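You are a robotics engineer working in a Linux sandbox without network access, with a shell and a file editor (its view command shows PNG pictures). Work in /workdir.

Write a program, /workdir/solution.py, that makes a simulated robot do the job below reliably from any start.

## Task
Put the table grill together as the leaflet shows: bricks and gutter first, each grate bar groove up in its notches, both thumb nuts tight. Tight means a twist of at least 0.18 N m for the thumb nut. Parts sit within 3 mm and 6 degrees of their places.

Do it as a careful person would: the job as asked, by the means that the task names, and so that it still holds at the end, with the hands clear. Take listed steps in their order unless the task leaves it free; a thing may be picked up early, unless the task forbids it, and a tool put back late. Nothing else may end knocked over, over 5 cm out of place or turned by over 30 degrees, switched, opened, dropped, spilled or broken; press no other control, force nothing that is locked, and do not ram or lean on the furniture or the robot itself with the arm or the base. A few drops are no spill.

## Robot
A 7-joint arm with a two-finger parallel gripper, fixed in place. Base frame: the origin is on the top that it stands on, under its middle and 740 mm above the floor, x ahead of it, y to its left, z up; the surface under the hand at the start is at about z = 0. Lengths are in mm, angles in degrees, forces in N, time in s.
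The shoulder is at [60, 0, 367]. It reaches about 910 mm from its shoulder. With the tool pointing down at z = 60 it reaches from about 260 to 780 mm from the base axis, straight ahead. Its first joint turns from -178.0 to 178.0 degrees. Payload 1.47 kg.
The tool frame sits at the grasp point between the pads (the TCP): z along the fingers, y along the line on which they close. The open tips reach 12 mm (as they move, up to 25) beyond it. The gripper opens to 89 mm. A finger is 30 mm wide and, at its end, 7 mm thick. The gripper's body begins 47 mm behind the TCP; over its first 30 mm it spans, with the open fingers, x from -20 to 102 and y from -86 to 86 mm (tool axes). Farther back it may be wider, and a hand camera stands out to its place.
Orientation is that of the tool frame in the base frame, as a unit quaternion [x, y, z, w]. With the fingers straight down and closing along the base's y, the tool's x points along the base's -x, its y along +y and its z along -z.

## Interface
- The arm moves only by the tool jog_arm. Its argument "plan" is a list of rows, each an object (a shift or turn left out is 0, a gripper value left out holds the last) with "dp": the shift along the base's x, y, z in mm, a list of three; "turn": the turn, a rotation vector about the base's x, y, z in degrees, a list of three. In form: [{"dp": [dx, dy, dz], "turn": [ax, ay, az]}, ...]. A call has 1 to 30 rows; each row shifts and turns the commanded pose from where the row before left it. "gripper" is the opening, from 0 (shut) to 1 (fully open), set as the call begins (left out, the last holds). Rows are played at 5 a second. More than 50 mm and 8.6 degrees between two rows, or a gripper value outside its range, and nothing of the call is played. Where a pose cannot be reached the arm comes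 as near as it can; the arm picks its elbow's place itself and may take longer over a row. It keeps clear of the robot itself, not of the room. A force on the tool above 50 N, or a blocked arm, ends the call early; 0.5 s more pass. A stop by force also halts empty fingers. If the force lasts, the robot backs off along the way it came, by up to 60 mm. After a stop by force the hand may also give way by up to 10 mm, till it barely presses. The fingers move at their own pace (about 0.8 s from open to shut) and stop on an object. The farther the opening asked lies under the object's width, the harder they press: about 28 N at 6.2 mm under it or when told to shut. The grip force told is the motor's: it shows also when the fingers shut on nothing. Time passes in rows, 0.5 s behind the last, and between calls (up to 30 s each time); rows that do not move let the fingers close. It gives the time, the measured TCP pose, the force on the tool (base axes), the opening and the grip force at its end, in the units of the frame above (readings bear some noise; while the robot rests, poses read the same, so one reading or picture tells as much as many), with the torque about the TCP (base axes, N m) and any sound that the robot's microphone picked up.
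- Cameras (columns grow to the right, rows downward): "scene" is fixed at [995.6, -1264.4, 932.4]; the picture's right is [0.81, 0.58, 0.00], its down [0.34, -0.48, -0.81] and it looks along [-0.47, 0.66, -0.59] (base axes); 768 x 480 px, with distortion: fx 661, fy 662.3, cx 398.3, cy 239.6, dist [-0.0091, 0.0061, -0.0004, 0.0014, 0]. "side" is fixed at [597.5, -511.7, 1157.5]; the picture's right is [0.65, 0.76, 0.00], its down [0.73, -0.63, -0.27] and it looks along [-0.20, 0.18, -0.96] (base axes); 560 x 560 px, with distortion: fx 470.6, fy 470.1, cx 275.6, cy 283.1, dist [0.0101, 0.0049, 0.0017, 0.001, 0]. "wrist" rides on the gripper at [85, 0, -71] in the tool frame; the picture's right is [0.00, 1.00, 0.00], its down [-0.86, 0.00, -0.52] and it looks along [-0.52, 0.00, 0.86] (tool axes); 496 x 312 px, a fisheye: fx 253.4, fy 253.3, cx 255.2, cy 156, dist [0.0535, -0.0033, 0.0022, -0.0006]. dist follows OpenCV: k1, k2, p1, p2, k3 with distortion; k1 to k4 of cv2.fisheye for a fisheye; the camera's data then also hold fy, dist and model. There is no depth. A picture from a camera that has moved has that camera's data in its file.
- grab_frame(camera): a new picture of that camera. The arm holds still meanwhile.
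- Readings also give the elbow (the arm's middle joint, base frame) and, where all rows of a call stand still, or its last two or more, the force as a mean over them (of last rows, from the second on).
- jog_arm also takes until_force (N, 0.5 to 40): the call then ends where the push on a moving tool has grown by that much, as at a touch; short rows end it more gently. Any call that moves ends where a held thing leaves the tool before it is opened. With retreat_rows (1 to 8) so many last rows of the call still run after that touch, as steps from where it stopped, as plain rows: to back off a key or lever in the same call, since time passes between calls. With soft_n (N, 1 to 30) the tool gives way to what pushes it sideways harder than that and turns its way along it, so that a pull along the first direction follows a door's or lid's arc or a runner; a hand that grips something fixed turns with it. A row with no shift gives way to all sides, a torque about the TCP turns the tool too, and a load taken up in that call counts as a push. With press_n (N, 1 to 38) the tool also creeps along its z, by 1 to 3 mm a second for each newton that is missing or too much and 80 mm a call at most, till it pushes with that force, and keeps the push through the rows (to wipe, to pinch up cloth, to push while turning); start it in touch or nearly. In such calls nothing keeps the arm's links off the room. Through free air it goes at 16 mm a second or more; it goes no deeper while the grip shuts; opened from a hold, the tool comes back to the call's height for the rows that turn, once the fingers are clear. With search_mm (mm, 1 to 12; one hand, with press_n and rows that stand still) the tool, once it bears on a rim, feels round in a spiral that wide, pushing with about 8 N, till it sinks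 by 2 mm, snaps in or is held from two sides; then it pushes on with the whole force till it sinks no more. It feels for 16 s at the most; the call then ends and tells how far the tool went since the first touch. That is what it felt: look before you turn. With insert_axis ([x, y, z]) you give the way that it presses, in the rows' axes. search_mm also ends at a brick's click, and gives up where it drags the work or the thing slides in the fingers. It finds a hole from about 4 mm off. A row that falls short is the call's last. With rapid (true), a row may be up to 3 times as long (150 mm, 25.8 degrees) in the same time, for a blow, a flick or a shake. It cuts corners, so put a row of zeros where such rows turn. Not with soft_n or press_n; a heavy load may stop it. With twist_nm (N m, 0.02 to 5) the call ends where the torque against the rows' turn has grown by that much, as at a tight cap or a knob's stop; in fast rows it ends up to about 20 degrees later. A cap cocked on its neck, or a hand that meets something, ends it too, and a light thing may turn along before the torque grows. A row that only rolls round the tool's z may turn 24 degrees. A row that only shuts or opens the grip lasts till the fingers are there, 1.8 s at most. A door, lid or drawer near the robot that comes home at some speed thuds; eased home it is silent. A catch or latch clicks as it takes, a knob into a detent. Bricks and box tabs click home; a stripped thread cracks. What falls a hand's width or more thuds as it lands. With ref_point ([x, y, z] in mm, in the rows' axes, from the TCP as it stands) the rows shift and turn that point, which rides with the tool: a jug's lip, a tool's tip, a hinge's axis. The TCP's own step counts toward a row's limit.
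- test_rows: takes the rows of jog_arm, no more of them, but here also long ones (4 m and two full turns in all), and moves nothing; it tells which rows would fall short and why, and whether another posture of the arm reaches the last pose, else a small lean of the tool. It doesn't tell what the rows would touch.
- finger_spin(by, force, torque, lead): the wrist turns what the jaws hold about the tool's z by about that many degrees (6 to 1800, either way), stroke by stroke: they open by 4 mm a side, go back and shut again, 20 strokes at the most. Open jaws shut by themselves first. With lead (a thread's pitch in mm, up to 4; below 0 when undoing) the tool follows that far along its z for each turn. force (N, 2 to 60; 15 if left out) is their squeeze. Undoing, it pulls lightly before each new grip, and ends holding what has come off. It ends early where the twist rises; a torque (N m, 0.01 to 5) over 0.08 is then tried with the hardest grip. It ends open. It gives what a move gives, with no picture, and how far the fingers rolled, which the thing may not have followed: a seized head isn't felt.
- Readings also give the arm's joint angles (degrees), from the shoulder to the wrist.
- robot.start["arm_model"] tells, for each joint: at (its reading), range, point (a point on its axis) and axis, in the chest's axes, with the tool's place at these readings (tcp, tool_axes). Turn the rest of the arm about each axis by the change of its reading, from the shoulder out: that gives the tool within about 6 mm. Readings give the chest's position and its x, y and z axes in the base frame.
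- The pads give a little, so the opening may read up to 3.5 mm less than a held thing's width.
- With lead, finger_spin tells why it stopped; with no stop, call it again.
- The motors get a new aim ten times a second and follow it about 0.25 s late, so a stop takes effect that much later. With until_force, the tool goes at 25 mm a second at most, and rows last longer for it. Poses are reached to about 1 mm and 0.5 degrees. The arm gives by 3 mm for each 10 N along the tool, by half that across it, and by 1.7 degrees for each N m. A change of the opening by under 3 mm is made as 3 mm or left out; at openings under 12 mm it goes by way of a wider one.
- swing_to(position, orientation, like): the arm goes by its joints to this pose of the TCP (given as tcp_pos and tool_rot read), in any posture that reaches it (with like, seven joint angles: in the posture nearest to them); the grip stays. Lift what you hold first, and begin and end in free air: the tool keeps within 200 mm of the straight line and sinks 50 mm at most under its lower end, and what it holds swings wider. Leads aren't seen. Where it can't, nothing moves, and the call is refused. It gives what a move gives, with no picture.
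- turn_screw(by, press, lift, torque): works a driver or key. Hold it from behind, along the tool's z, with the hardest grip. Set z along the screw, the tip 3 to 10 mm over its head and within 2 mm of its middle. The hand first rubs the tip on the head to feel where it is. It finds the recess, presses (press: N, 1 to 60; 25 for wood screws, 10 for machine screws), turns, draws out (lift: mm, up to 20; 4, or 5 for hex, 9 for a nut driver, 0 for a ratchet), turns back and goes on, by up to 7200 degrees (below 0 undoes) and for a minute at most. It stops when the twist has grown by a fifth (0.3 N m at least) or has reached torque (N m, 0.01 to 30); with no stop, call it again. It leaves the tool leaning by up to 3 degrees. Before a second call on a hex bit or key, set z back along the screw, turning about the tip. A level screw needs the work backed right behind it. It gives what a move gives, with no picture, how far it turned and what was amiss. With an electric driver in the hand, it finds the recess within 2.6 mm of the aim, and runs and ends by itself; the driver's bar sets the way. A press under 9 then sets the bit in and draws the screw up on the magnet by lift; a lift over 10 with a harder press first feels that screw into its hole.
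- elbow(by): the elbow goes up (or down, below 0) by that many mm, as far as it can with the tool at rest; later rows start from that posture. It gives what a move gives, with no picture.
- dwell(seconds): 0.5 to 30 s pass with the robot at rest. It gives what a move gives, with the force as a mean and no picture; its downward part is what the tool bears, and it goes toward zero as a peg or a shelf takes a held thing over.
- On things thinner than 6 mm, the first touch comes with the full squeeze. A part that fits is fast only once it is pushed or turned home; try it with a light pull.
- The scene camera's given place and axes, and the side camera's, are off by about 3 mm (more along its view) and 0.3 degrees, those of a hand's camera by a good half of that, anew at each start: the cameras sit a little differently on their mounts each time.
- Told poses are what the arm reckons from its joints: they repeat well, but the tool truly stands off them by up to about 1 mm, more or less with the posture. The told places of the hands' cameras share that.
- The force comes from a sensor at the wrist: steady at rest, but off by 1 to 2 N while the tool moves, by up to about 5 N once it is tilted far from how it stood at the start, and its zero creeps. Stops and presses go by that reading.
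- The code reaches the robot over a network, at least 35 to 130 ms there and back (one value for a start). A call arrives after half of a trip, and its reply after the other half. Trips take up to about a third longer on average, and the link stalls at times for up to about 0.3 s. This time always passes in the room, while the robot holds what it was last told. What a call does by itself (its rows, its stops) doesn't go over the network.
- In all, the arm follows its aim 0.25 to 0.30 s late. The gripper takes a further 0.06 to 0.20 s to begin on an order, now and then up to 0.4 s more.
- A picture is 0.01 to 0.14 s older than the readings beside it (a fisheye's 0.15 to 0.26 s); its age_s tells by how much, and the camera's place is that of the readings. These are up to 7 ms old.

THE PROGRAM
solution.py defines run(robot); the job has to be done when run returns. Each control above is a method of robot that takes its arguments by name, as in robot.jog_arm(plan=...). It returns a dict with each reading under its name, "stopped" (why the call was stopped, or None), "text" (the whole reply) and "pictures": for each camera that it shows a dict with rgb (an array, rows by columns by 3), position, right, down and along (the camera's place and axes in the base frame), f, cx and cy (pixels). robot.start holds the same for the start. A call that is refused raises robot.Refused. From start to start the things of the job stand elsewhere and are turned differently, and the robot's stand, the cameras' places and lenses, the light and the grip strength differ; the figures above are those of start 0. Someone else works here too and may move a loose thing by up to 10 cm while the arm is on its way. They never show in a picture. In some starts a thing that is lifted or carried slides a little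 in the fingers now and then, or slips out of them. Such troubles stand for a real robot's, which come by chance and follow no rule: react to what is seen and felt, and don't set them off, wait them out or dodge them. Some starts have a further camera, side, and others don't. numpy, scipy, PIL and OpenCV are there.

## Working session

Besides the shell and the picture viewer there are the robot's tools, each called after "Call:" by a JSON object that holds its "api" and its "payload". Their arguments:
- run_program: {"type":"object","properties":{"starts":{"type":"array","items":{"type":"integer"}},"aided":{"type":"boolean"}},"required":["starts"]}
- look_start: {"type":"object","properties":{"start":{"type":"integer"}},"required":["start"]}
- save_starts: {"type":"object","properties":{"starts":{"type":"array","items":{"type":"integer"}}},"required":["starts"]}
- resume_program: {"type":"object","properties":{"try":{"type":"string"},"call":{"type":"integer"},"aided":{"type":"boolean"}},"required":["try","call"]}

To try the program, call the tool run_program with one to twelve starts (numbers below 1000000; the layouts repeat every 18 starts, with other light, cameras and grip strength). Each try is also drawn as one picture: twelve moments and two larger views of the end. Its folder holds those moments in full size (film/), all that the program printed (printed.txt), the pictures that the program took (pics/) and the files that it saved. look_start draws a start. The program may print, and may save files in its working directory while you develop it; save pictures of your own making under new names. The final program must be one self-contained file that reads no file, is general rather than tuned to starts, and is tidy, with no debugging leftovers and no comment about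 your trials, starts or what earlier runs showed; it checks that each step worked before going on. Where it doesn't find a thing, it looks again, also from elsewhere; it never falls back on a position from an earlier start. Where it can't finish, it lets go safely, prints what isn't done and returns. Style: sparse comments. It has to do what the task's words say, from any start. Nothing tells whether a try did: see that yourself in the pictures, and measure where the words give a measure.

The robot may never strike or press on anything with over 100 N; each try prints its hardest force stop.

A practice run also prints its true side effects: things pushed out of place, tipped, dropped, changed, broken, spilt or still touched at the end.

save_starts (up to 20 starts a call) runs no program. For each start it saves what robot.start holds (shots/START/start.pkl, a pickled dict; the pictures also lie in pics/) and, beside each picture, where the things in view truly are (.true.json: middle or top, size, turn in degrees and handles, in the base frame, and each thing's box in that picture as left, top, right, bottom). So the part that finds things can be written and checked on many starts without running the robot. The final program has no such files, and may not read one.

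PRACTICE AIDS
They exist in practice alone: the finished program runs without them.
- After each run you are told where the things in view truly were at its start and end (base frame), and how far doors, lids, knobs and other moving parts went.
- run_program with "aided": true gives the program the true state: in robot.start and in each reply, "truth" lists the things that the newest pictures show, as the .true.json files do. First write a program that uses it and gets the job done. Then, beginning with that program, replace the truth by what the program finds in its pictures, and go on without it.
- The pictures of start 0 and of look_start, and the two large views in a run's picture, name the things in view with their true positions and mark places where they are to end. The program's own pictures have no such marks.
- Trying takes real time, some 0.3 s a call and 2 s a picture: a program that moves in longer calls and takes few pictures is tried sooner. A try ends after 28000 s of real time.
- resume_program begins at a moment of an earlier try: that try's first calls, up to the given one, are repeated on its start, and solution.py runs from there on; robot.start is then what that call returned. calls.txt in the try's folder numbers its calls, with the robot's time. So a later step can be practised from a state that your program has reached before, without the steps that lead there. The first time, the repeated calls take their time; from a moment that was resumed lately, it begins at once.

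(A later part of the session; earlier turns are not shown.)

```bash
cd /workdir && cat src/c_arm.py src/d_vision.py
```

```text
class Arm:
    """The robot's motions. `pose` is where the tool is, `aim` where it was sent, `holding` the width of what it holds."""

    def __init__(self, robot):
        self.robot = robot
        self.model = {key: np.array(value) for key, value in robot.start["arm_model"].items()}
        self.chest = np.array(robot.start["chest position"])
        self.holding = None
        self.read(robot.start)
        self.aim = self.pose

    def read(self, reply):
        self.pose = rigid(reply["tcp_pos"], Rotation.from_quat(reply["tool_rot"]).as_matrix())
        self.width = reply["gripper_width"]
        self.force = np.array(reply["ft_force"])
        self.torque = np.array(reply["wrist_torque"])
        self.joints = np.array(reply["joint angles"])
        self.stopped = reply["stopped"] or ""
        if self.stopped:
            self.aim = self.pose
        if self.holding and ("left the tool" in self.stopped or self.width < self.holding / 2):
            self.holding = None
            raise Lost("a part slipped out of the fingers")

    def forward(self, joints):
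        """Tool pose and Jacobian (per radian) at these joint angles."""
        model, chain, axes, points = self.model, frame(*self.chest), [], []
        for axis, point, turn in zip(model["axis"], model["point"], np.radians(joints - model["at"])):
            axes.append(chain[:3, :3] @ axis)
            points.append(apply(chain, point))
            rotation = cv2.Rodrigues(axis * turn)[0]
            chain = chain @ rigid(point - rotation @ point, rotation)
        pose = chain @ rigid(model["tcp"], model["tool_axes"].T)
        return pose, np.c_[np.cross(axes, pose[:3, 3] - points), axes].T

    def posture(self, pose):
        """Joint angles, elbow up and well inside their ranges, that reach the pose; else None."""
        bearing = np.degrees(np.arctan2(pose[1, 3], pose[0, 3] - self.model["point"][0, 0]))
        joints = np.array([bearing, 15, 0, 115, 0, 50, wrap(bearing - heading(pose))])
        low, high = (self.model["range"] + (2, -2)).T
        low[3] = STRAIGHTEST_ELBOW
        weight = np.array([1, 1, 1, 200, 200, 200])
        for _ in range(30):
            reached, jacobian = self.forward(joints)
            error = difference(reached, pose)
            if np.abs(error).max() < 0.2:
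                return joints
            error[3:] = np.radians(error[3:])
            system = np.vstack([jacobian * weight[:, None], np.diag([5, 5, 60, 5, 15, 5, 5])])
            step = np.degrees(np.linalg.lstsq(system, np.r_[error * weight, np.zeros(7)], rcond=None)[0])
            joints = np.clip(joints + step * min(1, 25 / np.abs(step).max()), low, high)
        return None

    def swing(self, pose):
        joints = self.posture(pose)
        if joints is None:
            raise Trouble("a pose is out of reach")
        self.aim = pose
        self.read(self.robot.swing_to(position=pose[:3, 3].tolist(), like=joints.tolist(),
                                      orientation=Rotation.from_matrix(pose[:3, :3]).as_quat().tolist()))
        if self.stopped:
            raise Trouble(f"the arm was stopped on its way: {self.stopped}")

    def move(self, pose, step=30.0, **options):
        """Goes straight to the pose. False if the move was stopped short."""
        start, change, self.aim = self.aim, difference(self.aim, pose), pose
        count = int(np.ceil(max(norm(change[:3]) / step, norm(change[3:]) / 6, 1)))
        rows = [{"dp": (change[:3] / count).tolist(), "turn": (change[3:] / count).tolist()}] * count
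        for first in range(0, count, 30):
            self.read(self.robot.jog_arm(plan=rows[first:first + 30], **options))
            if "row's line" in self.stopped:
                done = np.clip(difference(start, self.pose)[:3] @ change[:3] / (change[:3] @ change[:3] + 1e-6), 0, 1)
                self.aim = rigid(start[:3, 3] + done * change[:3], from_vector(done * change)[:3, :3] @ start[:3, :3])
            if self.stopped:
                return False
        return True

    def move_to_height(self, height, step=30.0, **options):
        return self.move(raised(self.aim, height - self.aim[2, 3]), step, **options)

    def wait(self, rows=2, **options):
        self.read(self.robot.jog_arm(plan=[{"dp": [0, 0, 0]}] * rows, **options))

    def grip(self, opening):
        self.holding = None
        self.wait(3, gripper=min(1.0, opening / FULL_OPENING))

    def picture(self):
        return self.robot.grab_frame(camera="wrist")["pictures"]["wrist"]


class View:
    """A wrist picture. `camera` is the camera's pose, with the mount's correction."""

    def __init__(self, picture, tool, opening, correction):
        self.tool, self.hand = tool, hand(round(opening))
        self.image = (255 * (picture["rgb"] / 255) ** 0.7).astype(np.float32)
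        self.focus, self.middle = np.array([picture["f"], picture["fy"]]), np.array([picture["cx"], picture["cy"]])
        self.bend = np.r_[picture["dist"][::-1], 1]
        axes = Rotation.from_matrix(np.c_[picture["right"], picture["down"], picture["along"]]).as_matrix()
        self.told = rigid(apply(tool, CAMERA_PLACE), axes)
        self.camera = self.told @ correction

    def project(self, points):
        local = apply(inv(self.camera), points)
        radius = np.hypot(local[..., :1], local[..., 1:2]) + 1e-9
        angle = np.arctan2(radius, local[..., 2:])
        return local[..., :2] / radius * angle * np.polyval(self.bend, angle ** 2) * self.focus + self.middle

    def sample(self, image, pixels, method=cv2.INTER_LINEAR):
        return cv2.remap(image, pixels.astype(np.float32), None, method)

    def shows(self, points, things):
        """Which points lie in the picture, with neither the hand nor these (shape, pose) before them."""
        pixels = self.project(points)
        seen = ((pixels > 4) & (pixels < np.array(self.image.shape[1::-1]) - 5)).all(1)
        for shape, pose in [(self.hand, self.tool), *things]:
            local, eye = apply(inv(pose), points), apply(inv(pose), self.camera[:3, 3])
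            near = np.flatnonzero(seen & blocked(local, eye, shape.bounds + (-2, 2)))
            seen[near] = ~blocked(local[near], eye, shape.core)
        return seen

    def clear(self):
        """The part of the picture that the fingers leave free."""
        mask = np.ones(self.image.shape[:2], np.float32)
        for box in self.hand.core:
            corners = self.project(apply(self.tool, list(itertools.product(*box))))
            cv2.fillConvexPoly(mask, cv2.convexHull(corners.round().astype(np.int32)), 0)
        return mask

    def traces(self, shape, pose, things, reach):
        """The visible edge points of a shape and how the picture changes across them."""
        points, along = apply(pose, shape.edges[:, :3]), shape.edges[:, 3:] @ pose[:3, :3].T
        pixels = self.project(points)
        tangent = self.project(points + along) - pixels
        length = norm(tangent, axis=1)
        seen = self.shows(points, [(shape, pose), *things]) & (length * norm(points - self.camera[:3, 3], axis=1) > 90)
        if seen.sum() < 6:
            return None
        points, pixels, tangent = points[seen], pixels[seen], tangent[seen] / length[seen, None]
        normal = tangent[:, ::-1] * (-1, 1)
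        offsets = np.arange(-reach - 1, reach + 1.1, 0.25)
        across = pixels[:, None] + offsets[:, None] * normal[:, None]
        profile = sum(self.sample(self.image, across + k * tangent[:, None], cv2.INTER_CUBIC) for k in (-1.2, 0, 1.2))
        slope = (profile[:, 4:] - profile[:, :-4]) / 3
        gain = np.stack([((self.project(points + step) - pixels) * normal).sum(1) for step in np.eye(3) / 10], 1) * 10
        return Traces(points, gain, offsets[2:-2], slope)


@dataclass
class Traces:
    points: np.ndarray
    gain: np.ndarray
    offsets: np.ndarray
    slope: np.ndarray

    def jacobian(self, pose):
        """Pixels across each edge for each mm and degree along the axes of the pose."""
        gain, points = self.gain @ pose[:3, :3], apply(inv(pose), self.points)
        return np.c_[gain, np.radians(np.cross(points, gain))]

    def nearest(self, reach):
        """Offset and weight of the best edge near each point. Bright areas spread a little in pictures."""
        strength, rows = norm(self.slope, axis=2), np.arange(len(self.slope))
        inner, offsets = strength[:, 1:-1], self.offsets[1:-1]
        merit = inner * (inner >= strength[:, :-2]) * (inner > strength[:, 2:]) * np.exp(-0.5 * (offsets / reach) ** 2)
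        best = merit.argmax(1) + 1
        before, peak, after = (strength[rows, best + k] for k in (-1, 0, 1))
        offset = self.offsets[best] + 0.125 * (before - after) / np.minimum(before - 2 * peak + after, -1e-6)
        offset += 0.3 * np.sign(self.slope[rows, best].sum(1))
        return offset, (merit.max(1) > 0) * (peak > 7) * np.minimum(peak / 25, 1) ** 2


def refine(view, shape, pose, spread, things=(), axes=np.eye(4)):
    """Fits a shape's pose to the edges in the view.

    `spread` tells how far it may shift and turn along `axes`, which are given in the shape's own frame.
    Returns the pose and the share of its edges that the picture shows: of the long ones or the ends, whichever is less.
    """
    change, prior = np.zeros(6), np.diag(1 / (np.array(spread) + 1e-4) ** 2)
    for reach in (3, 2.5, 2, 1.5, 1.2, 1.2):
        moved = pose @ axes @ from_vector(change)
        traces = view.traces(shape, moved @ inv(axes), things, reach)
        if not traces:
            return pose, 0
        jacobian, (offset, weight) = traces.jacobian(moved), traces.nearest(reach)
        step = np.zeros(6)
        for _ in range(3):
            trust = weight / (1 + ((offset - jacobian @ step) / (0.4 * reach)) ** 2)
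            step = np.linalg.solve(jacobian.T * trust @ jacobian + prior, jacobian.T @ (trust * offset) - prior @ change)
        change += step
    matched = (weight > 0.2) & (np.abs(offset - jacobian @ step) < 1)
    telling = np.abs(traces.jacobian(moved @ inv(axes))[:, :2])
    share = min(matched @ telling / (telling.sum(0) + 1))
    return pose @ axes @ from_vector(change) @ inv(axes), share


def slide(view, shape, pose, reach, things=()):
    """The pose, shifted along its length by up to reach, at which the shape's edges meet the strongest of the view's."""
    traces = view.traces(shape, pose, things, 3 * reach)
    if not traces:
        return pose
    shifts, strength = np.arange(-reach, reach + 0.1, 0.25), np.sqrt(norm(traces.slope, axis=2))
    merit = sum(abs(gain) * np.interp(gain * shifts, traces.offsets, row)
                for gain, row in zip(traces.jacobian(pose)[:, 0], strength))
    return pose @ frame(shifts[np.argmax(merit * (1 - 0.2 * (shifts / reach) ** 2))])


def calibrate(views, shape, pose):
    """Fits the correction of the camera's mount along with the pose of a shape that lies on the table."""
    spread = np.r_[10, 10, 0.3, 0.05, 0.05, 5, 2.5, 2.5, 2.5, 0.2, 0.2, 0.2]
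    change, prior = np.zeros(12), np.diag(1 / spread ** 2)
    for reach in (5, 4, 3, 3, 2.5, 2, 1.5, 1.2, 1.2, 1.2):
        moved, rows = pose @ from_vector(change[:6]), []
        for view in views:
            view.camera = view.told @ from_vector(change[6:])
            traces = view.traces(shape, moved, (), reach)
            if traces:
                rows.append(np.c_[traces.jacobian(moved), -traces.jacobian(view.camera), *traces.nearest(reach)])
        jacobian, offset, weight = np.split(np.vstack(rows), (12, 13), axis=1)
        weighted = jacobian * weight / (1 + (offset / (0.4 * reach)) ** 2)
        change += np.linalg.solve(weighted.T @ jacobian + prior, weighted.T @ offset[:, 0] - prior @ change)
    return from_vector(change[6:]), pose @ from_vector(change[:6])


CELL = 2.0


def plan_view(view, centre, height, cells, colour):
    """The picture as a map of a level plane: two layers of edge direction and one of the colour's match."""
    steps = np.arange(-2 * cells[0], 2 * cells[0] + 1) * CELL / 2, np.arange(-2 * cells[1], 2 * cells[1] + 1) * CELL / 2
    x, y = np.meshgrid(*steps)
    pixels = view.project(np.dstack([x + centre[0], y + centre[1], np.full_like(x, height)]))
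    image, seen = cv2.GaussianBlur(view.sample(view.image, pixels), None, 1), view.sample(view.clear, pixels)
    dx, dy = (cv2.Sobel(image, -1, *order) / 8 for order in ((1, 0), (0, 1)))
    cos, sin, energy = (dy * dy - dx * dx).sum(2), -2 * (dx * dy).sum(2), (dx * dx + dy * dy).sum(2)
    layers = np.dstack([cos / (energy + 30), sin / (energy + 30), colour(*cv2.split(image + 1))])
    layers *= cv2.erode(seen, np.ones((7, 7)))[..., None]
    return cv2.GaussianBlur(layers.astype(np.float32), None, 1)[::2, ::2]


def stencil(shape, height, yaw, cells, tinted):
    """What plan_view shows of a shape's edges at one height, and of its top."""
    def mark(points, layer, values):
        spots = (apply(frame(yaw=yaw), points)[:, :2] / CELL + cells).round().astype(int)
        np.add.at(layers[..., layer], (spots[:, 1], spots[:, 0]), values)

    layers = np.zeros((2 * cells[1] + 1, 2 * cells[0] + 1, 3), np.float32)
    edges = shape.edges[(np.abs(shape.edges[:, 2] - height) < 3) & (shape.edges[:, 5] == 0)]
    twice = 2 * (np.arctan2(edges[:, 4], edges[:, 3]) + np.radians(yaw))
    lengthwise = np.abs(edges[:, 3]) > 0.7
    weights = np.where(lengthwise, lengthwise.sum(), (~lengthwise).sum()) ** -0.6
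    mark(edges[:, :3], 0, np.cos(twice) * weights / weights.sum())
    mark(edges[:, :3], 1, np.sin(twice) * weights / weights.sum())
    if tinted:
        inside, around = shape.cover
        mark(inside, 2, 1 / len(inside))
        mark(around, 2, -1 / len(around))
    return layers


def search(view, shape, heights, colour, least, guess, reach, swing):
    """Scores and level poses within reach (mm) and swing (degrees) of a guess where the view shows the shape, best first."""
    radius = norm(np.abs(shape.bounds[0, :2]).max(1))
    turns = int(swing * np.radians(radius) / (1.5 * CELL) + 0.5)
    yaws = heading(guess) + (np.linspace(-swing, swing, 2 * turns + 1) if turns else np.zeros(1))
    corners = np.vstack([apply(frame(yaw=yaw), list(itertools.product(*shape.bounds[0]))) for yaw in yaws])
    cells = (corners.max(0)[:2] / CELL).astype(int) + 8
    margin = (np.broadcast_to(reach, 2) / CELL).astype(int)
    scores = 0
    for index, height in enumerate(heights):
        plan = plan_view(view, guess[:2, 3], guess[2, 3] + height, cells + margin, colour)
        scores += np.array([cv2.matchTemplate(plan, stencil(shape, height, yaw, cells, index == 0), cv2.TM_CCORR)
                            for yaw in yaws]) / len(heights)
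    best, found = scores.max(0), []
    x, y = np.meshgrid(*(np.arange(-count, count + 1) * CELL for count in margin))
    spots = np.dstack([x, y, 0 * x]) + guess[:3, 3]
    while len(found) < 12 and best.max() > least:
        row, column = np.unravel_index(best.argmax(), best.shape)
        pose = frame(*spots[row, column], yaws[scores[:, row, column].argmax()])
        found.append((best.max(), pose))
        best[(np.abs(apply(inv(pose), spots)[..., :2]) < np.diff(shape.bounds[0, :2]).T - 1).all(2)] = -1
    return found
```

```bash
cd /workdir && cat src/e_job.py src/t_debug.py
```

```text
CARRY_HEIGHT = 155
ATTEMPTS = 8
FIRST_LOOKS = ((290, -330, 0), (420, -120, 0), (250, -520, -90))
# Camera places (x and y from the firebox, yaw, pitch) and what tends to lie there.
LOOKOUTS = (
    ((260, -90, 0, 20), (BRICK, NUT)),
    ((260, 190, 0, 20), (NUT, HANDLE, BRICK)),
    ((175, 290, 0, 10), (RAIL, GUTTER, SHIELD, HANDLE)),
    ((80, 390, 90, 10), (RAIL, GUTTER, SHIELD, HANDLE)),
    ((80, -340, -90, 20), (BAR,)),
)
FURTHER_LOOKOUTS = ((260, 290, 0, 20), (130, 350, 90, 10), (150, 230, 0, 10), (170, 0, 0, 10), (260, -120, 0, 20),
                    (170, -300, -90, 20), (0, -340, -90, 20))
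NUDGES = [frame(yaw=137.5 * k) @ frame(0.55 * np.sqrt(k + 1)) @ frame(yaw=-137.5 * k) for k in range(1, 19)]


@dataclass
class Plan:
    """How to move a part: by which grip, and by how much it is turned where it is taken and where it is put."""

    grip: Grip
    take: np.ndarray
    give: np.ndarray


class Job:
    def __init__(self, robot):
        self.arm = Arm(robot)
        self.correction = np.eye(4)
        self.box = None
        self.parts = []
        self.racks = []
        self.area = None

    def things(self, *but):
        """The known (shape, pose) on the table."""
        return [(FIREBOX, self.box)] + [(part.kind.shape, part.pose if part.seat is None else self.box @ part.seat)
                                        for part in self.parts if part not in but]

    def loose(self, kind):
        return [part for part in self.parts if part.kind is kind and part.seat is None]

    def missing(self, kind):
        return len(kind.seats) - sum(part.kind is kind for part in self.parts)

    def look(self, pose=None):
        if pose is not None:
            self.arm.swing(pose)
        self.arm.wait()
        return View(self.arm.picture(), self.arm.pose, self.arm.width, self.correction)

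    # Finding things

    def find_firebox(self):
        for swing, (x, y, yaw) in itertools.product((30, 180), FIRST_LOOKS):
            view = self.look(downward(x, y, 250, yaw))
            for _, pose in search(view, FIREBOX, (100, 76, 35), dark, 0.25, frame(x, y, 0, 90), 120, swing)[:1]:
                turned = [downward(*(pose[:2, 3] + 35 * np.array(shift)), 250, yaw)
                          for shift, yaw in (((1, -1), 90), ((1, 1), -90), ((1, 0), 180))]
                views = [view] + [self.look(tool) for tool in turned]
                correction, self.box = calibrate(views, FIREBOX, pose)
                if all(refine(each, FIREBOX, self.box, (1, 1, 0, 0, 0, 0.5))[1] > 0.5 for each in views):
                    self.correction = correction
                    return
        raise Trouble("the firebox was not found")

    def track_firebox(self, view):
        """The firebox's pose as this view shows it."""
        things = self.things()[1:]
        pose, share = refine(view, FIREBOX_TOP, self.box, (0.5, 0.5, 0, 0, 0, 0.2), things)
        if share > 0.55 and norm(difference(self.box, pose)) < 1.5:
            return pose
        for _, guess in search(view, FIREBOX_TOP, (100, 76), dark, 0, self.box, 110, 25)[:1]:
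            for start in (pose, guess):
                other, better = refine(view, FIREBOX_TOP, start, (4, 4, 0, 0, 0, 2), things)
                if better > max(share, 0.45):
                    pose, share = other, better
        if share < 0.45:
            raise Trouble("the firebox is not where it was")
        self.box = pose
        return pose

    def notice(self, view, kind, guess, reach, swing):
        """Notes a further loose part of the kind, if the view shows one around the guess, and returns it."""
        things, swing = self.things(), 0 if kind is NUT else swing
        for score, pose in search(view, kind.shape, kind.levels, kind.colour, kind.score - 1, guess, reach, swing):
            if any(gap(kind.shape, pose, *thing) < -3 for thing in things):
                continue
            pose, share = refine(view, kind.shape, pose, (4, 4, 0, 0, 0, 3 * (swing > 0)), things)
            if kind in (BAR, SHIELD, GUTTER):
                pose = slide(view, kind.shape, pose, 8, things)
                pose, share = refine(view, kind.shape, pose, (1, 1, 0, 0, 0, 1), things)
            if score + share > kind.score and all(gap(kind.shape, pose, *thing) > -1 for thing in things):
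                self.parts.append(Part(kind, pose))
                things = self.things()
                yield self.parts[-1]

    def survey(self, *kinds):
        further = [(place, LEAFLET_ORDER) for place in FURTHER_LOOKOUTS]
        for (x, y, yaw, pitch), likely in (*LOOKOUTS, *further):
            wanted = [kind for kind in likely if kind in kinds and self.missing(kind)]
            camera = downward(*(self.box[:2, 3] + (x, y)), 305, yaw, pitch)
            tool = camera @ inv(frame(*CAMERA_PLACE))
            if not wanted or self.arm.posture(tool) is None:
                continue
            view = self.look(tool)
            for kind in wanted:
                guess = frame(*apply(camera, (-150, 0, 250))[:2], kind.rest, 90 * (kind is BAR))
                swing = 90 if kind in (BRICK, HANDLE) or likely is LEAFLET_ORDER else 30
                list(itertools.islice(self.notice(view, kind, guess, 230, swing), self.missing(kind)))

    # Planning

    def room(self, tool, opening, part):
        """The cost of having the hand here, by how near it comes to things."""
        near = [thing for thing in self.things(part) + self.racks if norm(thing[1][:2, 3] - tool[:2, 3]) < 330]
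        least = min([gap(hand(opening), tool, *thing, 5) for thing in near], default=5)
        return 5 - least + 4 * max(0, 1.5 - least)

    def overhang(self, tool, opening):
        """The cost of reaching out beyond the job's things, where furniture may stand."""
        points = apply(tool, hand(opening).skin[::8])
        return max(0, (self.area[:, 0] - points[:, :2]).max() - 50, (points[:, :2] - self.area[:, 1]).max() - 40) / 5

    def blindness(self, tool):
        """The cost of placing with the camera turned away from the firebox's middle."""
        return norm(apply(inv(self.box) @ tool, CAMERA_PLACE)[:2] * (1, 0.5)) / 100

    def above(self, tool, pose):
        """The tool's pose for carrying a part over this pose: clear of the robot's foot, leaning in from the table's end."""
        x, y, z = tool[:3, 3]
        lean = frame(roll=np.clip((y - self.box[1, 3] - 290) / 4.3, 0, 20))
        return rigid((max(x, 305) if abs(y) < 190 else x, y, z + CARRY_HEIGHT - pose[2, 3]), (lean @ tool)[:3, :3])

    def plan(self, part, seat):
        kind, options = part.kind, []
        for grip in kind.grips:
            takes, gives = [], []
            for turn in (frame(yaw=yaw) for yaw in kind.turns):
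                tool = part.pose @ turn @ grip.pose
                takes.append((self.room(tool, grip.opening, part) + self.overhang(tool, grip.opening), turn, tool))
                tool = self.box @ seat @ turn @ inv(grip.held)
                gives.append((self.room(tool, grip.release, part) + self.blindness(tool), turn, tool))
            options += [(grip.cost + take[0] + give[0], Plan(grip, take[1], give[1]), take[2], give[2])
                        for take in takes for give in gives]
        least, best = np.inf, None
        for cost, plan, take, give in sorted(options, key=lambda option: option[0]):
            if cost >= least:
                break
            stations = (take, self.above(take, part.pose), self.above(give, self.box @ seat), give)
            postures = [self.arm.posture(station) for station in stations]
            if any(joints is None for joints in postures):
                continue
            for start, end in ((self.arm.joints, postures[1]), postures[1:3]):
                way = (self.arm.forward(joints)[0] for joints in np.linspace(start, end, 7)[1:-1])
                cost += abs(end[6] - start[6]) / 200 + max(self.overhang(tool, plan.grip.opening) for tool in way) / 2
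            if cost < least:
                least, best = cost, plan
        if best is None:
            raise Trouble(f"the {kind.name} is out of reach")
        return best

    # Handling

    def approach(self, kind, seat):
        """Brings the hand over a loose part of the kind and finds it from there. Returns it and its plan."""
        for _ in range(ATTEMPTS):
            if not self.loose(kind):
                break
            part = max(self.loose(kind), key=lambda each: norm(each.pose[:2, 3]))
            plan = self.plan(part, seat)
            expected = part.pose @ plan.take
            self.arm.grip(plan.grip.opening)
            view = self.look(self.above(expected @ plan.grip.pose, expected))
            self.parts.remove(part)
            part = next(self.notice(view, kind, expected, 20, 8), None)
            if part and norm(difference(expected, part.pose)) < 8:
                return part, Plan(plan.grip, np.eye(4), plan.give)
            if not part and not next(self.notice(view, kind, expected, 120, 90), None):
                self.survey(kind)
        raise Trouble(f"no {kind.name} was found")

    def pick(self, part, grip):
        """Takes the part and lifts it to carrying height. False if the fingers didn't get it."""
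        arm, tool = self.arm, part.pose @ grip.pose
        high = self.above(tool, part.pose)
        reached = arm.move(raised(tool, 30)) and arm.move(tool, step=3, until_force=5)
        if reached:
            arm.grip(0)
        if not reached or abs(arm.width - grip.width) > 2:
            arm.grip(grip.opening)
            arm.move(raised(tool, 30))
            arm.move(high)
            return False
        arm.holding = arm.width
        part.held = frame(*apply(inv(arm.pose), tool[:3, 3]) * (1, 0, 1)) @ grip.held
        arm.move(raised(tool, 24), step=8)
        if high[0, 3] > tool[0, 3]:
            arm.move(frame(high[0, 3] - tool[0, 3]) @ arm.aim)
        arm.move(high)
        return True

    def lower(self, goal, entry, slack):
        """Feels the held part down until the tool is within slack of the goal, trying around where it catches."""
        arm, level = self.arm, goal[2, 3]
        arm.move(raised(goal, entry + 20))
        arm.move(raised(goal, entry + 3), step=2.5, until_force=2)
        centre, nudges, lowest = arm.aim, iter(NUDGES), np.inf
        while True:
            arm.move_to_height(level - 2, step=0.8, until_force=1.5)
            height = arm.pose[2, 3] - level
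            if height < slack:
                return True
            arm.move_to_height(level + height + 3)
            if height < lowest - 2.5:
                centre, nudges, lowest = arm.aim, iter(NUDGES), height
                continue
            nudge = next(nudges, None)
            if nudge is None:
                return False
            arm.move(frame(z=arm.aim[2, 3] - centre[2, 3]) @ nudge @ centre, step=1, until_force=3)

    def insert(self, part, plan, seat):
        """Sets the held part into its seat. False if it doesn't go in."""
        kind, target = part.kind, self.box @ seat @ plan.give
        view = self.look(self.above(target @ inv(part.held), target))
        spread = (1, 0.3, 1, 0.5, 0.1, 0.5) if kind is RAIL else (1, 0.3, 0.5, 0.1, 0.2, 0.3)
        part.pose, _ = refine(view, kind.shape, view.tool @ part.held, spread, axes=inv(part.held))
        part.held = inv(view.tool) @ part.pose
        goal = self.track_firebox(view) @ seat @ plan.give @ inv(part.held)
        return self.lower(goal, kind.entry, kind.slack)

    def rise(self, part):
        """Lifts the hand straight out and up to carrying height."""
        pose = self.arm.aim @ part.held
        self.arm.move(raised(self.arm.aim, part.kind.entry + 20), step=10)
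        self.arm.move(self.above(pose @ inv(part.held), pose))

    def let_go(self, part, grip):
        self.arm.grip(grip.release)
        self.rise(part)

    def put_back(self, part, grip, home):
        """Returns the held part to where it was taken, so that it can be gripped anew."""
        arm, tool = self.arm, home @ inv(part.held)
        self.rise(part)
        high = self.above(tool, home)
        arm.swing(high)
        arm.move(frame(high[0, 3] - tool[0, 3], 0, 35) @ tool)
        if not self.lower(tool, 15, 12):
            raise Trouble(f"the {part.kind.name} could not be put back")
        arm.move_to_height(tool[2, 3] - 1, step=1, until_force=6)
        part.pose = home
        self.let_go(part, grip)

    def tighten(self, part):
        arm = self.arm
        arm.holding = None
        for _ in range(5):
            arm.read(arm.robot.finger_spin(by=900, torque=0.26, lead=1))
            arm.aim = arm.pose
            if arm.stopped:
                break

    def is_seated(self, part, seat):
        target = self.box @ seat
        pose, share = refine(self.look(), part.kind.shape, target, (2, 2, 0.5, 0.2, 0.2, 1), self.things(part))
        return share > 0.3 and norm(difference(target, pose)[:3]) < 3

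    def install(self, kind, seat):
        for _ in range(ATTEMPTS):
            if not self.loose(kind):
                self.survey(kind)
            part, plan = self.approach(kind, seat)
            home = part.pose
            try:
                if not self.pick(part, plan.grip):
                    continue
                if not self.insert(part, plan, seat):
                    self.put_back(part, plan.grip, home)
                    continue
            except Lost:
                part.pose = home
                self.rise(part)
                continue
            if kind is NUT:
                self.tighten(part)
            self.let_go(part, plan.grip)
            self.is_seated(part, seat)
            part.seat = seat
            return
        raise Trouble(f"the {kind.name} could not be put in place")

    def prepare(self):
        self.find_firebox()
        self.survey(*LEAFLET_ORDER)
        self.racks = [(RACK, part.pose) for part in self.loose(RAIL) + self.loose(SHIELD)]
        points = np.vstack([apply(pose, shape.skin) for shape, pose in self.things()])
        self.area = np.c_[points.min(0), points.max(0)][:2]


import pickle, time, os, traceback
np.set_printoptions(precision=2, suppress=True, linewidth=200)
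LOG = open('log.txt', 'w'); VIEWS = []; NCALL = [0]; T0 = time.time()
def log(*a): print(*a, file=LOG, flush=True)
def v6(p): return to_vector(p)
KNOWN = ("joints allow a turn about the tool's z of", 'stopped', 'text', 't', 'tcp_pos', 'tool_rot', 'ft_force', 'mean force', 'wrist_torque', 'gripper_width', 'gripper_force', 'joint angles', 'elbow', 'chest position', 'chest axes', 'pictures', 'truth')
class Proxy:
    def __init__(s, r): s.r = r; s.start = r.start; s.Refused = r.Refused; s._g = 0
    def __getattr__(s, n):
        def call(**k):
            NCALL[0] += 1
            r = getattr(s.r, n)(**k)
            if n != 'grab_frame':
                o = {a: b for a, b in k.items() if a not in ('plan', 'like', 'orientation', 'position')}
                log(f"    #{NCALL[0]} t={r.get('t')} {n} {len(k.get('plan', ()))} {o} p={r['tcp_pos']} w={r['gripper_width']}/{r['gripper_force']} F={r['ft_force']} M={r['wrist_torque']}", (r['stopped'] or '')[:70],
                    *[f'{a}={b}' for a, b in r.items() if a not in KNOWN and 'stopped' not in a])
            s.last = r; s.grip = r.get('gripper_force', getattr(s, '_g', 0)); s._g = s.grip
            return r
        return call
def spy(owner, name, fmt):
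    f = owner[name] if isinstance(owner, dict) else getattr(owner, name)
    def g(*a, **k):
        r = f(*a, **k)
        try: fmt(r, *a, **k)
        except Exception: log(traceback.format_exc())
        return r
    if isinstance(owner, dict): owner[name] = g
    else: setattr(owner, name, g)
def state(job):
    return dict(correction=job.correction, box=job.box, area=job.area, racks=[p for _, p in job.racks], model=job.arm.model, chest=job.arm.chest, aim=job.arm.aim,
                parts=[(LEAFLET_ORDER.index(p.kind), p.pose, p.seat) for p in job.parts])
def on_look(view, job, *a):
    view.n = NCALL[0]
    pickle.dump(dict(pic=job.arm.robot.last['pictures']['wrist'], pose=job.arm.pose, w=job.arm.width, state=state(job), truth=job.arm.robot.last.get('truth')), open(f'view{NCALL[0]:04d}.pkl', 'wb'))
    log(f'  LOOK {NCALL[0]}', 'aim error', difference(job.arm.aim, job.arm.pose))
    for t in job.arm.robot.last.get('truth') or ():
        c = apply(inv(job.arm.pose), t['centre'])
        if norm(c) < 85 and job.arm.robot.grip > 5: log('  TRUE in hand', t['name'], c, 'yaw %.0f' % ((t['yaw'] - heading(job.arm.pose) + 45) % 90 - 45), 'tilt', t['tilt'])
spy(Job, 'look', on_look)
def shape_name(s): return next((k.name for k in LEAFLET_ORDER if k.shape is s), 'box')
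def on_refine(r, view, shape, pose, spread, things=(), axes=np.eye(4)):
    log(f'  refine {shape_name(shape)} share {r[1]:.2f} change', v6(inv(pose @ axes) @ r[0] @ axes), 'at', r[0][:3, 3], '%.2f' % heading(r[0]))
    pickle.dump((view.n, shape_name(shape), pose, r[0]), open('fits.pkl', 'ab'))
spy(globals(), 'refine', on_refine)
spy(globals(), 'slide', lambda r, view, shape, pose, *a: log('  slide %.2f' % (inv(pose) @ r)[0, 3]))
spy(globals(), 'search', lambda r, view, shape, *a: log('  search', shape_name(shape), np.array([x[0] for x in r])))
spy(Job, 'plan', lambda r, job, part, seat: log(f'  plan {part.kind.name} grip {part.kind.grips.index(r.grip)} take psi %.0f give psi %.0f' % (heading(part.pose @ r.take @ r.grip.pose), heading(job.box @ seat @ r.give @ r.grip.pose))))
spy(Job, 'track_firebox', lambda r, job, view: log('  box off', v6(inv(job.box) @ r)[[0, 1, 5]]))
_lower = Job.lower
def lower(job, goal, entry, slack):
    arm = job.arm; mv = arm.move; tries = []
    def move(pose, step=30.0, **o):
        r = mv(pose, step, **o)
        if o.get('until_force') == 1.5:
            d = difference(goal, arm.pose); R = job.box[:3, :3].T
            tries.append(1); log('  TRY uvz', R @ d[:3], 'rot', R @ d[3:], 'F', R @ arm.force, 'M', R @ arm.torque)
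        return r
    arm.move = move
    try: r = _lower(job, goal, entry, slack)
    finally: del arm.move
    log('  LOWER', r, len(tries))
    if r and FEEL and entry in (12, 22, 35) and arm.holding:
        home = arm.aim; arm.move(raised(home, 4)); mid = arm.aim; out = []
        for axis in (0, 1):
            e = job.box[:3, axis]; ends = []
            for sign in (1, -1):
                arm.move(frame(*e * 3.5 * sign) @ mid, step=0.5, until_force=1.5)
                ends.append(difference(goal, arm.pose)[:3] @ e); arm.move(mid)
            out += ['uv'[axis], np.array(ends), 'mid %.2f' % np.mean(ends)]
        log('  WINDOW', entry, *out); arm.move(home, step=1)
    return r
Job.lower = lower
spy(Job, 'put_back', lambda r, *a: log('PUT BACK'))
spy(Job, 'is_seated', lambda r, *a: log('  SEATED', r))
_prepare = Job.prepare
def prepare(job):
    _prepare(job)
    for (x, y, yaw, pitch) in EXTRA: job.look(downward(*(job.box[:2, 3] + (x, y)), 305, yaw, pitch) @ inv(frame(*CAMERA_PLACE)))
Job.prepare = prepare
FEEL = False; EXTRA = []
def on_install(r, job, kind, seat):
    log(f'DONE {kind.name} call {NCALL[0]} real {time.time() - T0:.0f}')
    pickle.dump(state(job), open(f'state{NCALL[0]:04d}.pkl', 'wb'))
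spy(Job, 'install', on_install)
spy(Job, 'prepare', lambda r, job: (log('PREPARED call', NCALL[0], v6(job.correction), [job.missing(k) for k in LEAFLET_ORDER]), pickle.dump(state(job), open(f'state{NCALL[0]:04d}.pkl', 'wb'))))
def restore(robot, path):
    s = pickle.load(open(path, 'rb')); robot.start = dict(robot.start, arm_model=s['model']); robot.start['chest position'] = s['chest']
    NCALL[0] = int(path[-8:-4]); job = Job(robot); job.arm.aim = s['aim']
    job.correction, job.box, job.area, job.racks = s['correction'], s['box'], s['area'], [(RACK, p) for p in s['racks']]
    job.parts = [Part(LEAFLET_ORDER[k], p, None if q is None else min(LEAFLET_ORDER[k].seats, key=lambda x: norm(x - q))) for k, p, q in s['parts']]
    return job
def run(robot):
    robot = Proxy(robot)
    try:
        if RESUME: job = restore(robot, RESUME)
        else: job = Job(robot); job.prepare()
        for kind in LEAFLET_ORDER[:UPTO]:
            for seat in kind.seats:
                if not any(p.seat is seat for p in job.parts): job.install(kind, seat)
    except Exception:
        log(traceback.format_exc()); print(traceback.format_exc()[-100:]); robot.grab_frame(camera='scene')
```

```bash
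cd /workdir && cat cand.py sm.py off.py; ls runs | tail -20; ls runs/022_start19 | head -30
```

```text
# collects detector candidates, labelled true/false, from survey and hover views
exec(open('/workdir/off.py').read())
import os
from multiprocessing import Pool
KIND={k.name:k for k in LEAFLET_ORDER}
def feats(v,shape,pose,things):
    t=v.traces(shape,pose,things,1.2)
    if not t: return 0,0,0,0
    J=np.abs(t.jacobian(pose));o,w=t.nearest(1.2);inl=(w>0.2)&(np.abs(o)<1);s=np.minimum(norm(t.slope,axis=2)[:,np.abs(t.offsets)<1].max(1)/40,1)*inl
    return (inl@J[:,0])/(J[:,0].sum()+1e-6),(inl@J[:,1])/J[:,1].sum(),(s@J[:,0])/(J[:,0].sum()+1e-6),(s@J[:,1])/J[:,1].sum()
def one(d):
    out=[];L=open(d+'/log.txt').read().split('\n');job=loadjob(firststate(d));s=int(d.split('start')[1])%18;T=truth(s)
    def label(kind,pose):
        if kind in(HANDLE,NUT): e=[norm((p.pose-pose)[:2,3]) for p in job.loose(kind)]
        else: e=[norm(np.array(c[:2])-pose[:2,3]) for (n,c) in T if n==kind.name]
        return min(e)
    prep=int(firststate(d)[-8:-4]);jobs=[];kind=None
    for l in L:
        if l.startswith('  plan'): kind=KIND[l[7:].split(' grip')[0]]
        if l.startswith('  LOOK'):
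            n=int(l.split()[1])
            if 12<n<=prep: jobs+=[(n,k,'s') for k in LEAFLET_ORDER]
            elif kind: jobs.append((n,kind,'h'));kind=None
    for n,kind,mode in jobs:
        if os.environ.get('K','') not in kind.name: continue
        v=loadview(d,n)
        if mode=='s': guess=frame(*apply(v.tool@frame(*CAMERA_PLACE),(-150,0,250))[:2],kind.rest,90*(kind is BAR));reach,swing=230,(90 if kind in(BRICK,HANDLE) else 30)
        else:
            ps=[p for k,p,q in v.state['parts'] if LEAFLET_ORDER[k] is kind and q is None];guess=max(ps,key=lambda p:norm(p[:2,3]));reach,swing=20,8
        if kind is NUT: swing=0
        things=[(FIREBOX,job.box)]
        for score,pose in search(v,kind.shape,kind.levels,kind.colour,kind.score-1.1,guess,reach,swing)[:10 if kind is BAR else 4]:
            if gap(kind.shape,pose,*things[0])<-3: continue
            pose,share=refine(v,kind.shape,pose,(4,4,0,0,0,3*(swing>0)),things)
            if kind in (BAR,SHIELD,GUTTER):
                pose=slide(v,kind.shape,pose,8,things);pose,share=refine(v,kind.shape,pose,(1,1,0,0,0,1),things)
            out.append((d[-11:],n,kind.name,mode,label(kind,pose),score,share,*feats(v,kind.shape,pose,things),pose))
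    return out
if __name__=='__main__':
    ds=[d for r in sys.argv[1:] for d in sorted(glob.glob(f'/workdir/runs/{r}*'))]
    with Pool(2) as p: R=sum(p.map(one,ds,1),[])
    pickle.dump(R,open('/workdir/cand.pkl','wb'));print(len(R))
import sys,re,glob
for d in sorted(glob.glob(f'/workdir/runs/{sys.argv[1]}*'),key=lambda x:int(x.split('start')[1])):
    L=open(d+'/log.txt').read().split('\n');out=[];cur=''
    for l in L:
        if l.startswith('  LOWER'): cur+=l.split()[2]+('' if 'True' in l else '!')+','
        if l.startswith('PUT BACK'): cur+='PB,'
        if l.startswith('  plan'): cur+='.'
        if 'left the tool' in l: cur+='LOST,'
        if l.startswith('  HELD') and 'False' in l: cur+='NH,'
        if l.startswith('  SEATED False'): cur+='NS,'
        if l.startswith('    #') and 'stopped' in l and 'as much as' not in l and 'twist' not in l and 'left the' not in l: cur+='['+l.split()[0]+']'
        if 'sound' in l: cur+='(snd)'
        if l.startswith('DONE'): out.append(l.split()[2 if l.split()[2]!='call' else 1][:3]+cur[1:].rstrip(','));cur=''
    print(d.split('_start')[-1],' '.join(out),'|',cur,[x for x in L if 'Trouble:' in x or 'Error' in x][-1:])
exec(open('/workdir/dev.py').read().split("if __name__")[0])
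def loadjob(path):
    s=pickle.load(open(path,'rb'));job=Job.__new__(Job);arm=job.arm=Arm.__new__(Arm);arm.model,arm.chest=s['model'],s['chest'];arm.aim=arm.pose=s['aim'];arm.joints=arm.posture(s['aim'])
    job.correction, job.box, job.area, job.racks = s['correction'], s['box'], s['area'], [(RACK, p) for p in s['racks']]
    job.parts = [Part(LEAFLET_ORDER[k], p, None if q is None else min(LEAFLET_ORDER[k].seats, key=lambda x: norm(x - q))) for k, p, q in s['parts']]
    return job
def firststate(d): return sorted(glob.glob(d+'/state*.pkl'))[0]
018_start0
019_start0
020_start1
020_start10
020_start11
020_start12
020_start2
020_start3
020_start4
020_start5
020_start6
020_start7
020_start8
020_start9
021_start0
022_start18
022_start19
022_start20
022_start21
023_start19
calls.txt
film
film.png
fits.pkl
log.txt
pics
printed.txt
solution.py
state0036.pkl
state0056.pkl
state0076.pkl
state0096.pkl
view0003.pkl
view0006.pkl
view0009.pkl
view0012.pkl
view0015.pkl
view0018.pkl
view0021.pkl
view0024.pkl
view0027.pkl
view0030.pkl
view0033.pkl
view0036.pkl
view0040.pkl
view0048.pkl
view0056.pkl
view0060.pkl
view0068.pkl
view0076.pkl
```

View /workdir/start0/pics/000_side.png

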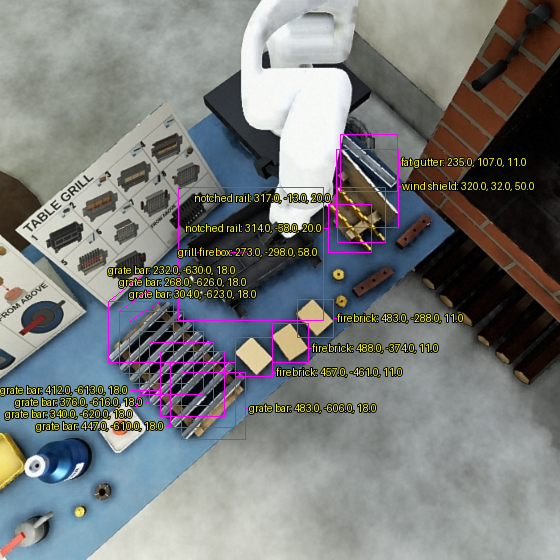

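```bash
cd /workdir && cat dev.py ih.py; grep -h -A1 "LOOK" runs/022_start2[01]/log.txt runs/022_start18/log.txt | grep -v "^--" | grep "refine" | grep -v box | head -80
```

```text
import pickle,glob,json,time,sys
SCORES=[]
for f in sorted(glob.glob('/workdir/src/[a-g]_*.py')): exec(compile(open(f).read().replace('        best[(np.abs(apply','        SCORES.append(best.max()); best[(np.abs(apply'),f,'exec'))
np.set_printoptions(precision=2,suppress=True,linewidth=200)
def survey(s,corr=np.eye(4)):
    return {d['name']:View(d['pic'],d['pose'],d['w'],corr) for d in pickle.load(open(glob.glob(f'/workdir/runs/00[89]_start{s}/survey.pkl')[0],'rb'))}
def truth(s):
    T={}
    for c in('scene','side'):
        try: t=json.load(open(f'/workdir/shots/{s}/pics/000_{c}.true.json'))['things']
        except FileNotFoundError: continue
        for x in t: T[(x['name'],tuple(x['centre']))]=x['yaw']
    return T
def xyy(p): return np.r_[p[:3,3],heading(p)]
def draw(view,items,s=2,things=()):
    im=cv2.resize(np.ascontiguousarray(view.image[:,:,::-1]).astype('u1'),None,fx=s,fy=s,interpolation=cv2.INTER_CUBIC)
    for k,(shape,pose) in enumerate(items):
        P=apply(pose,shape.edges[:,:3]);P=P[view.shows(P,[*items,*things])]
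        for p in view.project(P): cv2.circle(im,tuple(np.round(p*s+(s-1)/2).astype(int)),0,[(0,255,0),(0,0,255),(255,0,255)][k%3],-1)
    return im
def sheet(ims,cols,out='/workdir/v/a.png'):
    ims=list(ims)
    while len(ims)%cols: ims.append(0*ims[0])
    cv2.imwrite(out,np.vstack([np.hstack(ims[i:i+cols]) for i in range(0,len(ims),cols)]))
def rundir(r): return r if r.startswith('/') else (glob.glob(f'/workdir/runs/{r}') or glob.glob(f'/workdir/runs/{r}*'))[0]
def loadview(r,n):
    d=pickle.load(open(f'{rundir(r)}/view{n:04d}.pkl','rb'));v=View(d['pic'],d['pose'],d['w'],d['state']['correction']);v.state=d['state'];return v
def fits(r,n):
    f=open(f'{rundir(r)}/fits.pkl','rb');o=[]
    try:
        while 1:
            x=pickle.load(f)
            if x[0]==n:o.append(x[1:])
    except EOFError: return o
SH={k.name:k.shape for k in LEAFLET_ORDER};SH['box']=FIREBOX
def show(r,ns,cols=2,s=2,marks=True):
    ims=[]
    for n in ns:
        v=loadview(r,n);im=draw(v,[(SH[k],q) for k,p,q in fits(r,n)] if marks else [],s);cv2.putText(im,f'{r} {n}',(4,16),0,0.5,(0,255,255),1);ims.append(im)
    sheet(ims,cols)
def rectify(v,F,ax,val,xr,yr,res=0.2,g=0.6,grid=5):
    i,j={'z':(0,1),'u':(1,2),'v':(0,2)}[ax];k=3-i-j
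    X,Y=np.meshgrid(np.arange(*xr,res),np.arange(yr[1],yr[0],-res));P=np.zeros(X.shape+(3,));P[...,i]=X;P[...,j]=Y;P[...,k]=val
    im=v.sample(v.image,v.project(apply(F,P)),cv2.INTER_CUBIC);im=np.ascontiguousarray((255*(np.clip(im,0,255)/255)**g).astype('u1')[:,:,::-1])
    for x in range(-300,300,grid):
        for y in range(-300,300,grid):
            p=(int(round((x-xr[0])/res)),int(round((yr[1]-y)/res)));cv2.circle(im,p,0,(0,0,255),-1)
            if y==0 and x%(2*grid)==0: cv2.putText(im,str(x),(p[0]-10,im.shape[0]-3),0,0.4,(0,255,255),1)
            if x==0: cv2.putText(im,str(y),(0,p[1]+4),0,0.4,(0,255,255),1)
    return im
if __name__=='__main__': show(sys.argv[1],[int(x) for x in sys.argv[3:]],2 if sys.argv[2]!='s' else 3,2 if sys.argv[2]!='s' else 1,sys.argv[2]=='m')
exec(open('/workdir/dev.py').read().split("if __name__")[0])
import os
KIND={k.name:k for k in LEAFLET_ORDER}
def inhand(run):
    out=[]
    for d in sorted(glob.glob(f'/workdir/runs/{run}*')):
        L=open(d+'/log.txt').read().split('\n');first=False;grip=None
        for l in L:
            if l.startswith('  plan'): name=l[7:].split(' grip')[0];grip=KIND[name].grips[int(l.split('grip ')[1].split()[0])];first=True;holding=False
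            if l.startswith('    #') and grip: holding=float(l.split(' w=')[1].split()[0].split('/')[1])>10 and float(l.split(' w=')[1].split('/')[0])>1
            if l.startswith('  LOOK') and grip and holding:
                n=int(l.split()[1]);D=pickle.load(open(f'{d}/view{n:04d}.pkl','rb'));held=inv(grip.pose);t=None
                cz={'grate bar':5.5}.get(name,KIND[name].shape.bounds[0,2].mean())
                for x in D['truth'] or ():
                    if x['name']==name and norm(apply(inv(D['pose']@held),x['centre'])-(0,0,cz))<15: t=np.r_[apply(inv(D['pose']@held),x['centre'])-(0,0,cz),x['tilt']]
                out.append((d,n,name,held,t,first,cz));first=False
    return out
if __name__=='__main__':
    D=inhand('020');ims=[]
    for name,pick in(('grate bar',[('start10',223),('start10',249)]),('wind shield',[('start4',352),('start9',300)]),('fat gutter',[('start4',90)])):
        for s,n in pick:
            v=loadview('020_'+s,n);ims.append(cv2.resize(v.image[:,196:316,::-1].astype('u1'),None,fx=3,fy=3,interpolation=cv2.INTER_CUBIC))
    sheet(ims,5);print(len(D))
  refine firebrick share 1.00 change [-0.72  0.29 -0.47 -0.    0.09 -0.22] at [ 234.95 -308.95   29.02] 84.25
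  refine firebrick share 1.00 change [ 0.4  -0.11 -0.45  0.   -0.08  0.03] at [ 227.81 -386.91   29.  ] 84.50
  refine firebrick share 1.00 change [-1.05 -0.   -0.51  0.01  0.07 -0.03] at [ 242.85 -230.28   29.02] 84.44
  refine fat gutter share 1.00 change [ 0.76  0.37 -0.07  0.   -0.04  0.03] at [ 350.48 -318.65   45.88] 84.50
  refine notched rail share 0.83 change [-0.46 -0.03 -0.02  0.22  0.07  0.04] at [ 300.   -315.01   63.94] 84.51
  refine notched rail share 0.75 change [ 0.34 -0.18 -0.26 -0.09  0.05  0.15] at [ 210.64 -305.55   63.74] 84.62
  refine grate bar share 0.95 change [ 0.34 -0.32 -0.25  0.   -0.03 -0.11] at [ 244.81 -414.39   83.68] 174.37
  refine grate bar share 0.98 change [ 0.24  0.35 -0.26 -0.   -0.01  0.19] at [ 247.73 -385.2    83.69] 174.67
  refine grate bar share 0.97 change [-1.43  0.77 -0.09 -0.    0.01 -0.42] at [ 252.25 -355.91   83.87] 174.06
  refine grate bar share 0.97 change [ 0.11  0.25 -0.06 -0.    0.01 -0.01] at [ 253.65 -325.39   83.91] 174.46
  refine grate bar share 0.94 change [-0.41  0.66 -0.38 -0.   -0.02  0.26] at [ 257.02 -295.99   83.61] 174.74
  refine grate bar share 0.97 change [-1.2   0.1  -0.17 -0.    0.   -0.23] at [ 260.75 -265.65   83.83] 174.25
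  refine grate bar share 0.96 change [-0.51  0.38 -0.37 -0.    0.1  -0.08] at [ 262.93 -235.99   83.65] 174.39
  refine grate bar share 0.98 change [-0.51 -0.1  -0.36  0.    0.1   0.01] at [ 265.85 -205.66   83.67] 174.48
  refine firebrick share 1.00 change [-0.28  0.41 -0.21 -0.    0.06 -0.08] at [ 222.35 -355.66   29.3 ] 85.98
  refine firebrick share 1.00 change [ 1.05 -0.12 -0.16  0.   -0.05 -0.03] at [ 217.51 -433.59   29.33] 86.02
  refine firebrick share 1.00 change [-0.71 -0.08 -0.23  0.    0.09 -0.06] at [ 228.27 -276.92   29.29] 85.99
  refine fat gutter share 1.00 change [-0.02  0.05  0.3   0.01 -0.07  0.18] at [ 338.46 -363.41   46.27] 86.23
  refine notched rail share 0.86 change [ 0.44 -0.34 -0.06  0.09  0.01  0.05] at [ 288.   -359.48   63.93] 86.10
  refine notched rail share 0.82 change [-0.88 -0.2  -0.32 -0.11 -0.    0.19] at [ 197.99 -354.59   63.7 ] 86.24
  refine grate bar share 0.94 change [ 0.29  0.27  0.11 -0.   -0.02  0.04] at [ 235.22 -461.81   84.08] 176.10
  refine grate bar share 0.97 change [ 0.16  0.51  0.22 -0.   -0.01  0.37] at [ 237.4  -432.12   84.21] 176.42
  refine grate bar share 0.97 change [-1.11  0.27  0.17 -0.    0.02  0.01] at [ 240.75 -402.04   84.16] 176.06
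  refine grate bar share 0.97 change [-0.14 -0.02  0.27 -0.   -0.01  0.16] at [ 241.86 -371.76   84.27] 176.21
  refine grate bar share 0.98 change [-0.93  0.46  0.3  -0.   -0.   -0.02] at [ 244.68 -342.36   84.3 ] 176.04
  refine grate bar share 0.95 change [-0.34  0.1   0.24 -0.   -0.04  0.39] at [ 246.18 -312.04   84.25] 176.45
  refine grate bar share 0.97 change [-0.81  0.03  0.22 -0.    0.02  0.04] at [ 248.71 -282.07   84.24] 176.09
  refine grate bar share 0.97 change [-0.82  0.65  0.29 -0.   -0.02 -0.63] at [ 250.74 -252.76   84.31] 175.43
  refine firebrick share 1.00 change [-0.55  0.2  -0.5   0.01  0.07  0.07] at [ 252.53 -297.45   28.96] 84.77
  refine firebrick share 1.00 change [-0.23  0.27 -0.54  0.   -0.09  0.1 ] at [ 245.14 -376.19   28.93] 84.79
  refine firebrick share 0.96 change [-0.09 -0.26 -0.53 -0.    0.08  0.19] at [ 260.37 -217.97   28.92] 84.88
  refine fat gutter share 1.00 change [-0.46  1.11 -0.52  0.07 -0.02  0.07] at [ 367.12 -308.     45.48] 84.76
  refine notched rail share 0.87 change [ 0.05 -0.15 -0.09 -0.1   0.04  0.09] at [ 317.64 -302.89   63.89] 84.79
  refine notched rail share 0.86 change [ 0.2  -0.47 -0.12 -0.23  0.09 -0.01] at [ 228.36 -294.44   63.84] 84.69
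  refine grate bar share 0.95 change [-0.06  0.63 -0.1  -0.    0.07  0.32] at [ 262.97 -403.95   83.89] 175.01
  refine grate bar share 0.97 change [ 0.07  0.85 -0.25 -0.    0.05 -0.06] at [ 265.59 -374.28   83.73] 174.64
  refine grate bar share 0.96 change [ 0.03  0.92 -0.29 -0.    0.11  0.16] at [ 268.4  -344.48   83.68] 174.85
  refine grate bar share 0.95 change [ 0.57  0.61 -0.21 -0.    0.09  0.12] at [ 270.67 -314.25   83.76] 174.82
  refine grate bar share 0.97 change [-0.13  1.56 -0.18 -0.01  0.07  0.02] at [ 274.05 -285.39   83.79] 174.72
  refine grate bar share 0.96 change [ 0.95  0.25 -0.1  -0.    0.08  0.08] at [ 275.86 -254.11   83.86] 174.78
  refine grate bar share 0.96 change [-0.59  0.4  -0.12 -0.    0.07 -0.12] at [ 280.15 -224.54   83.83] 174.58
```

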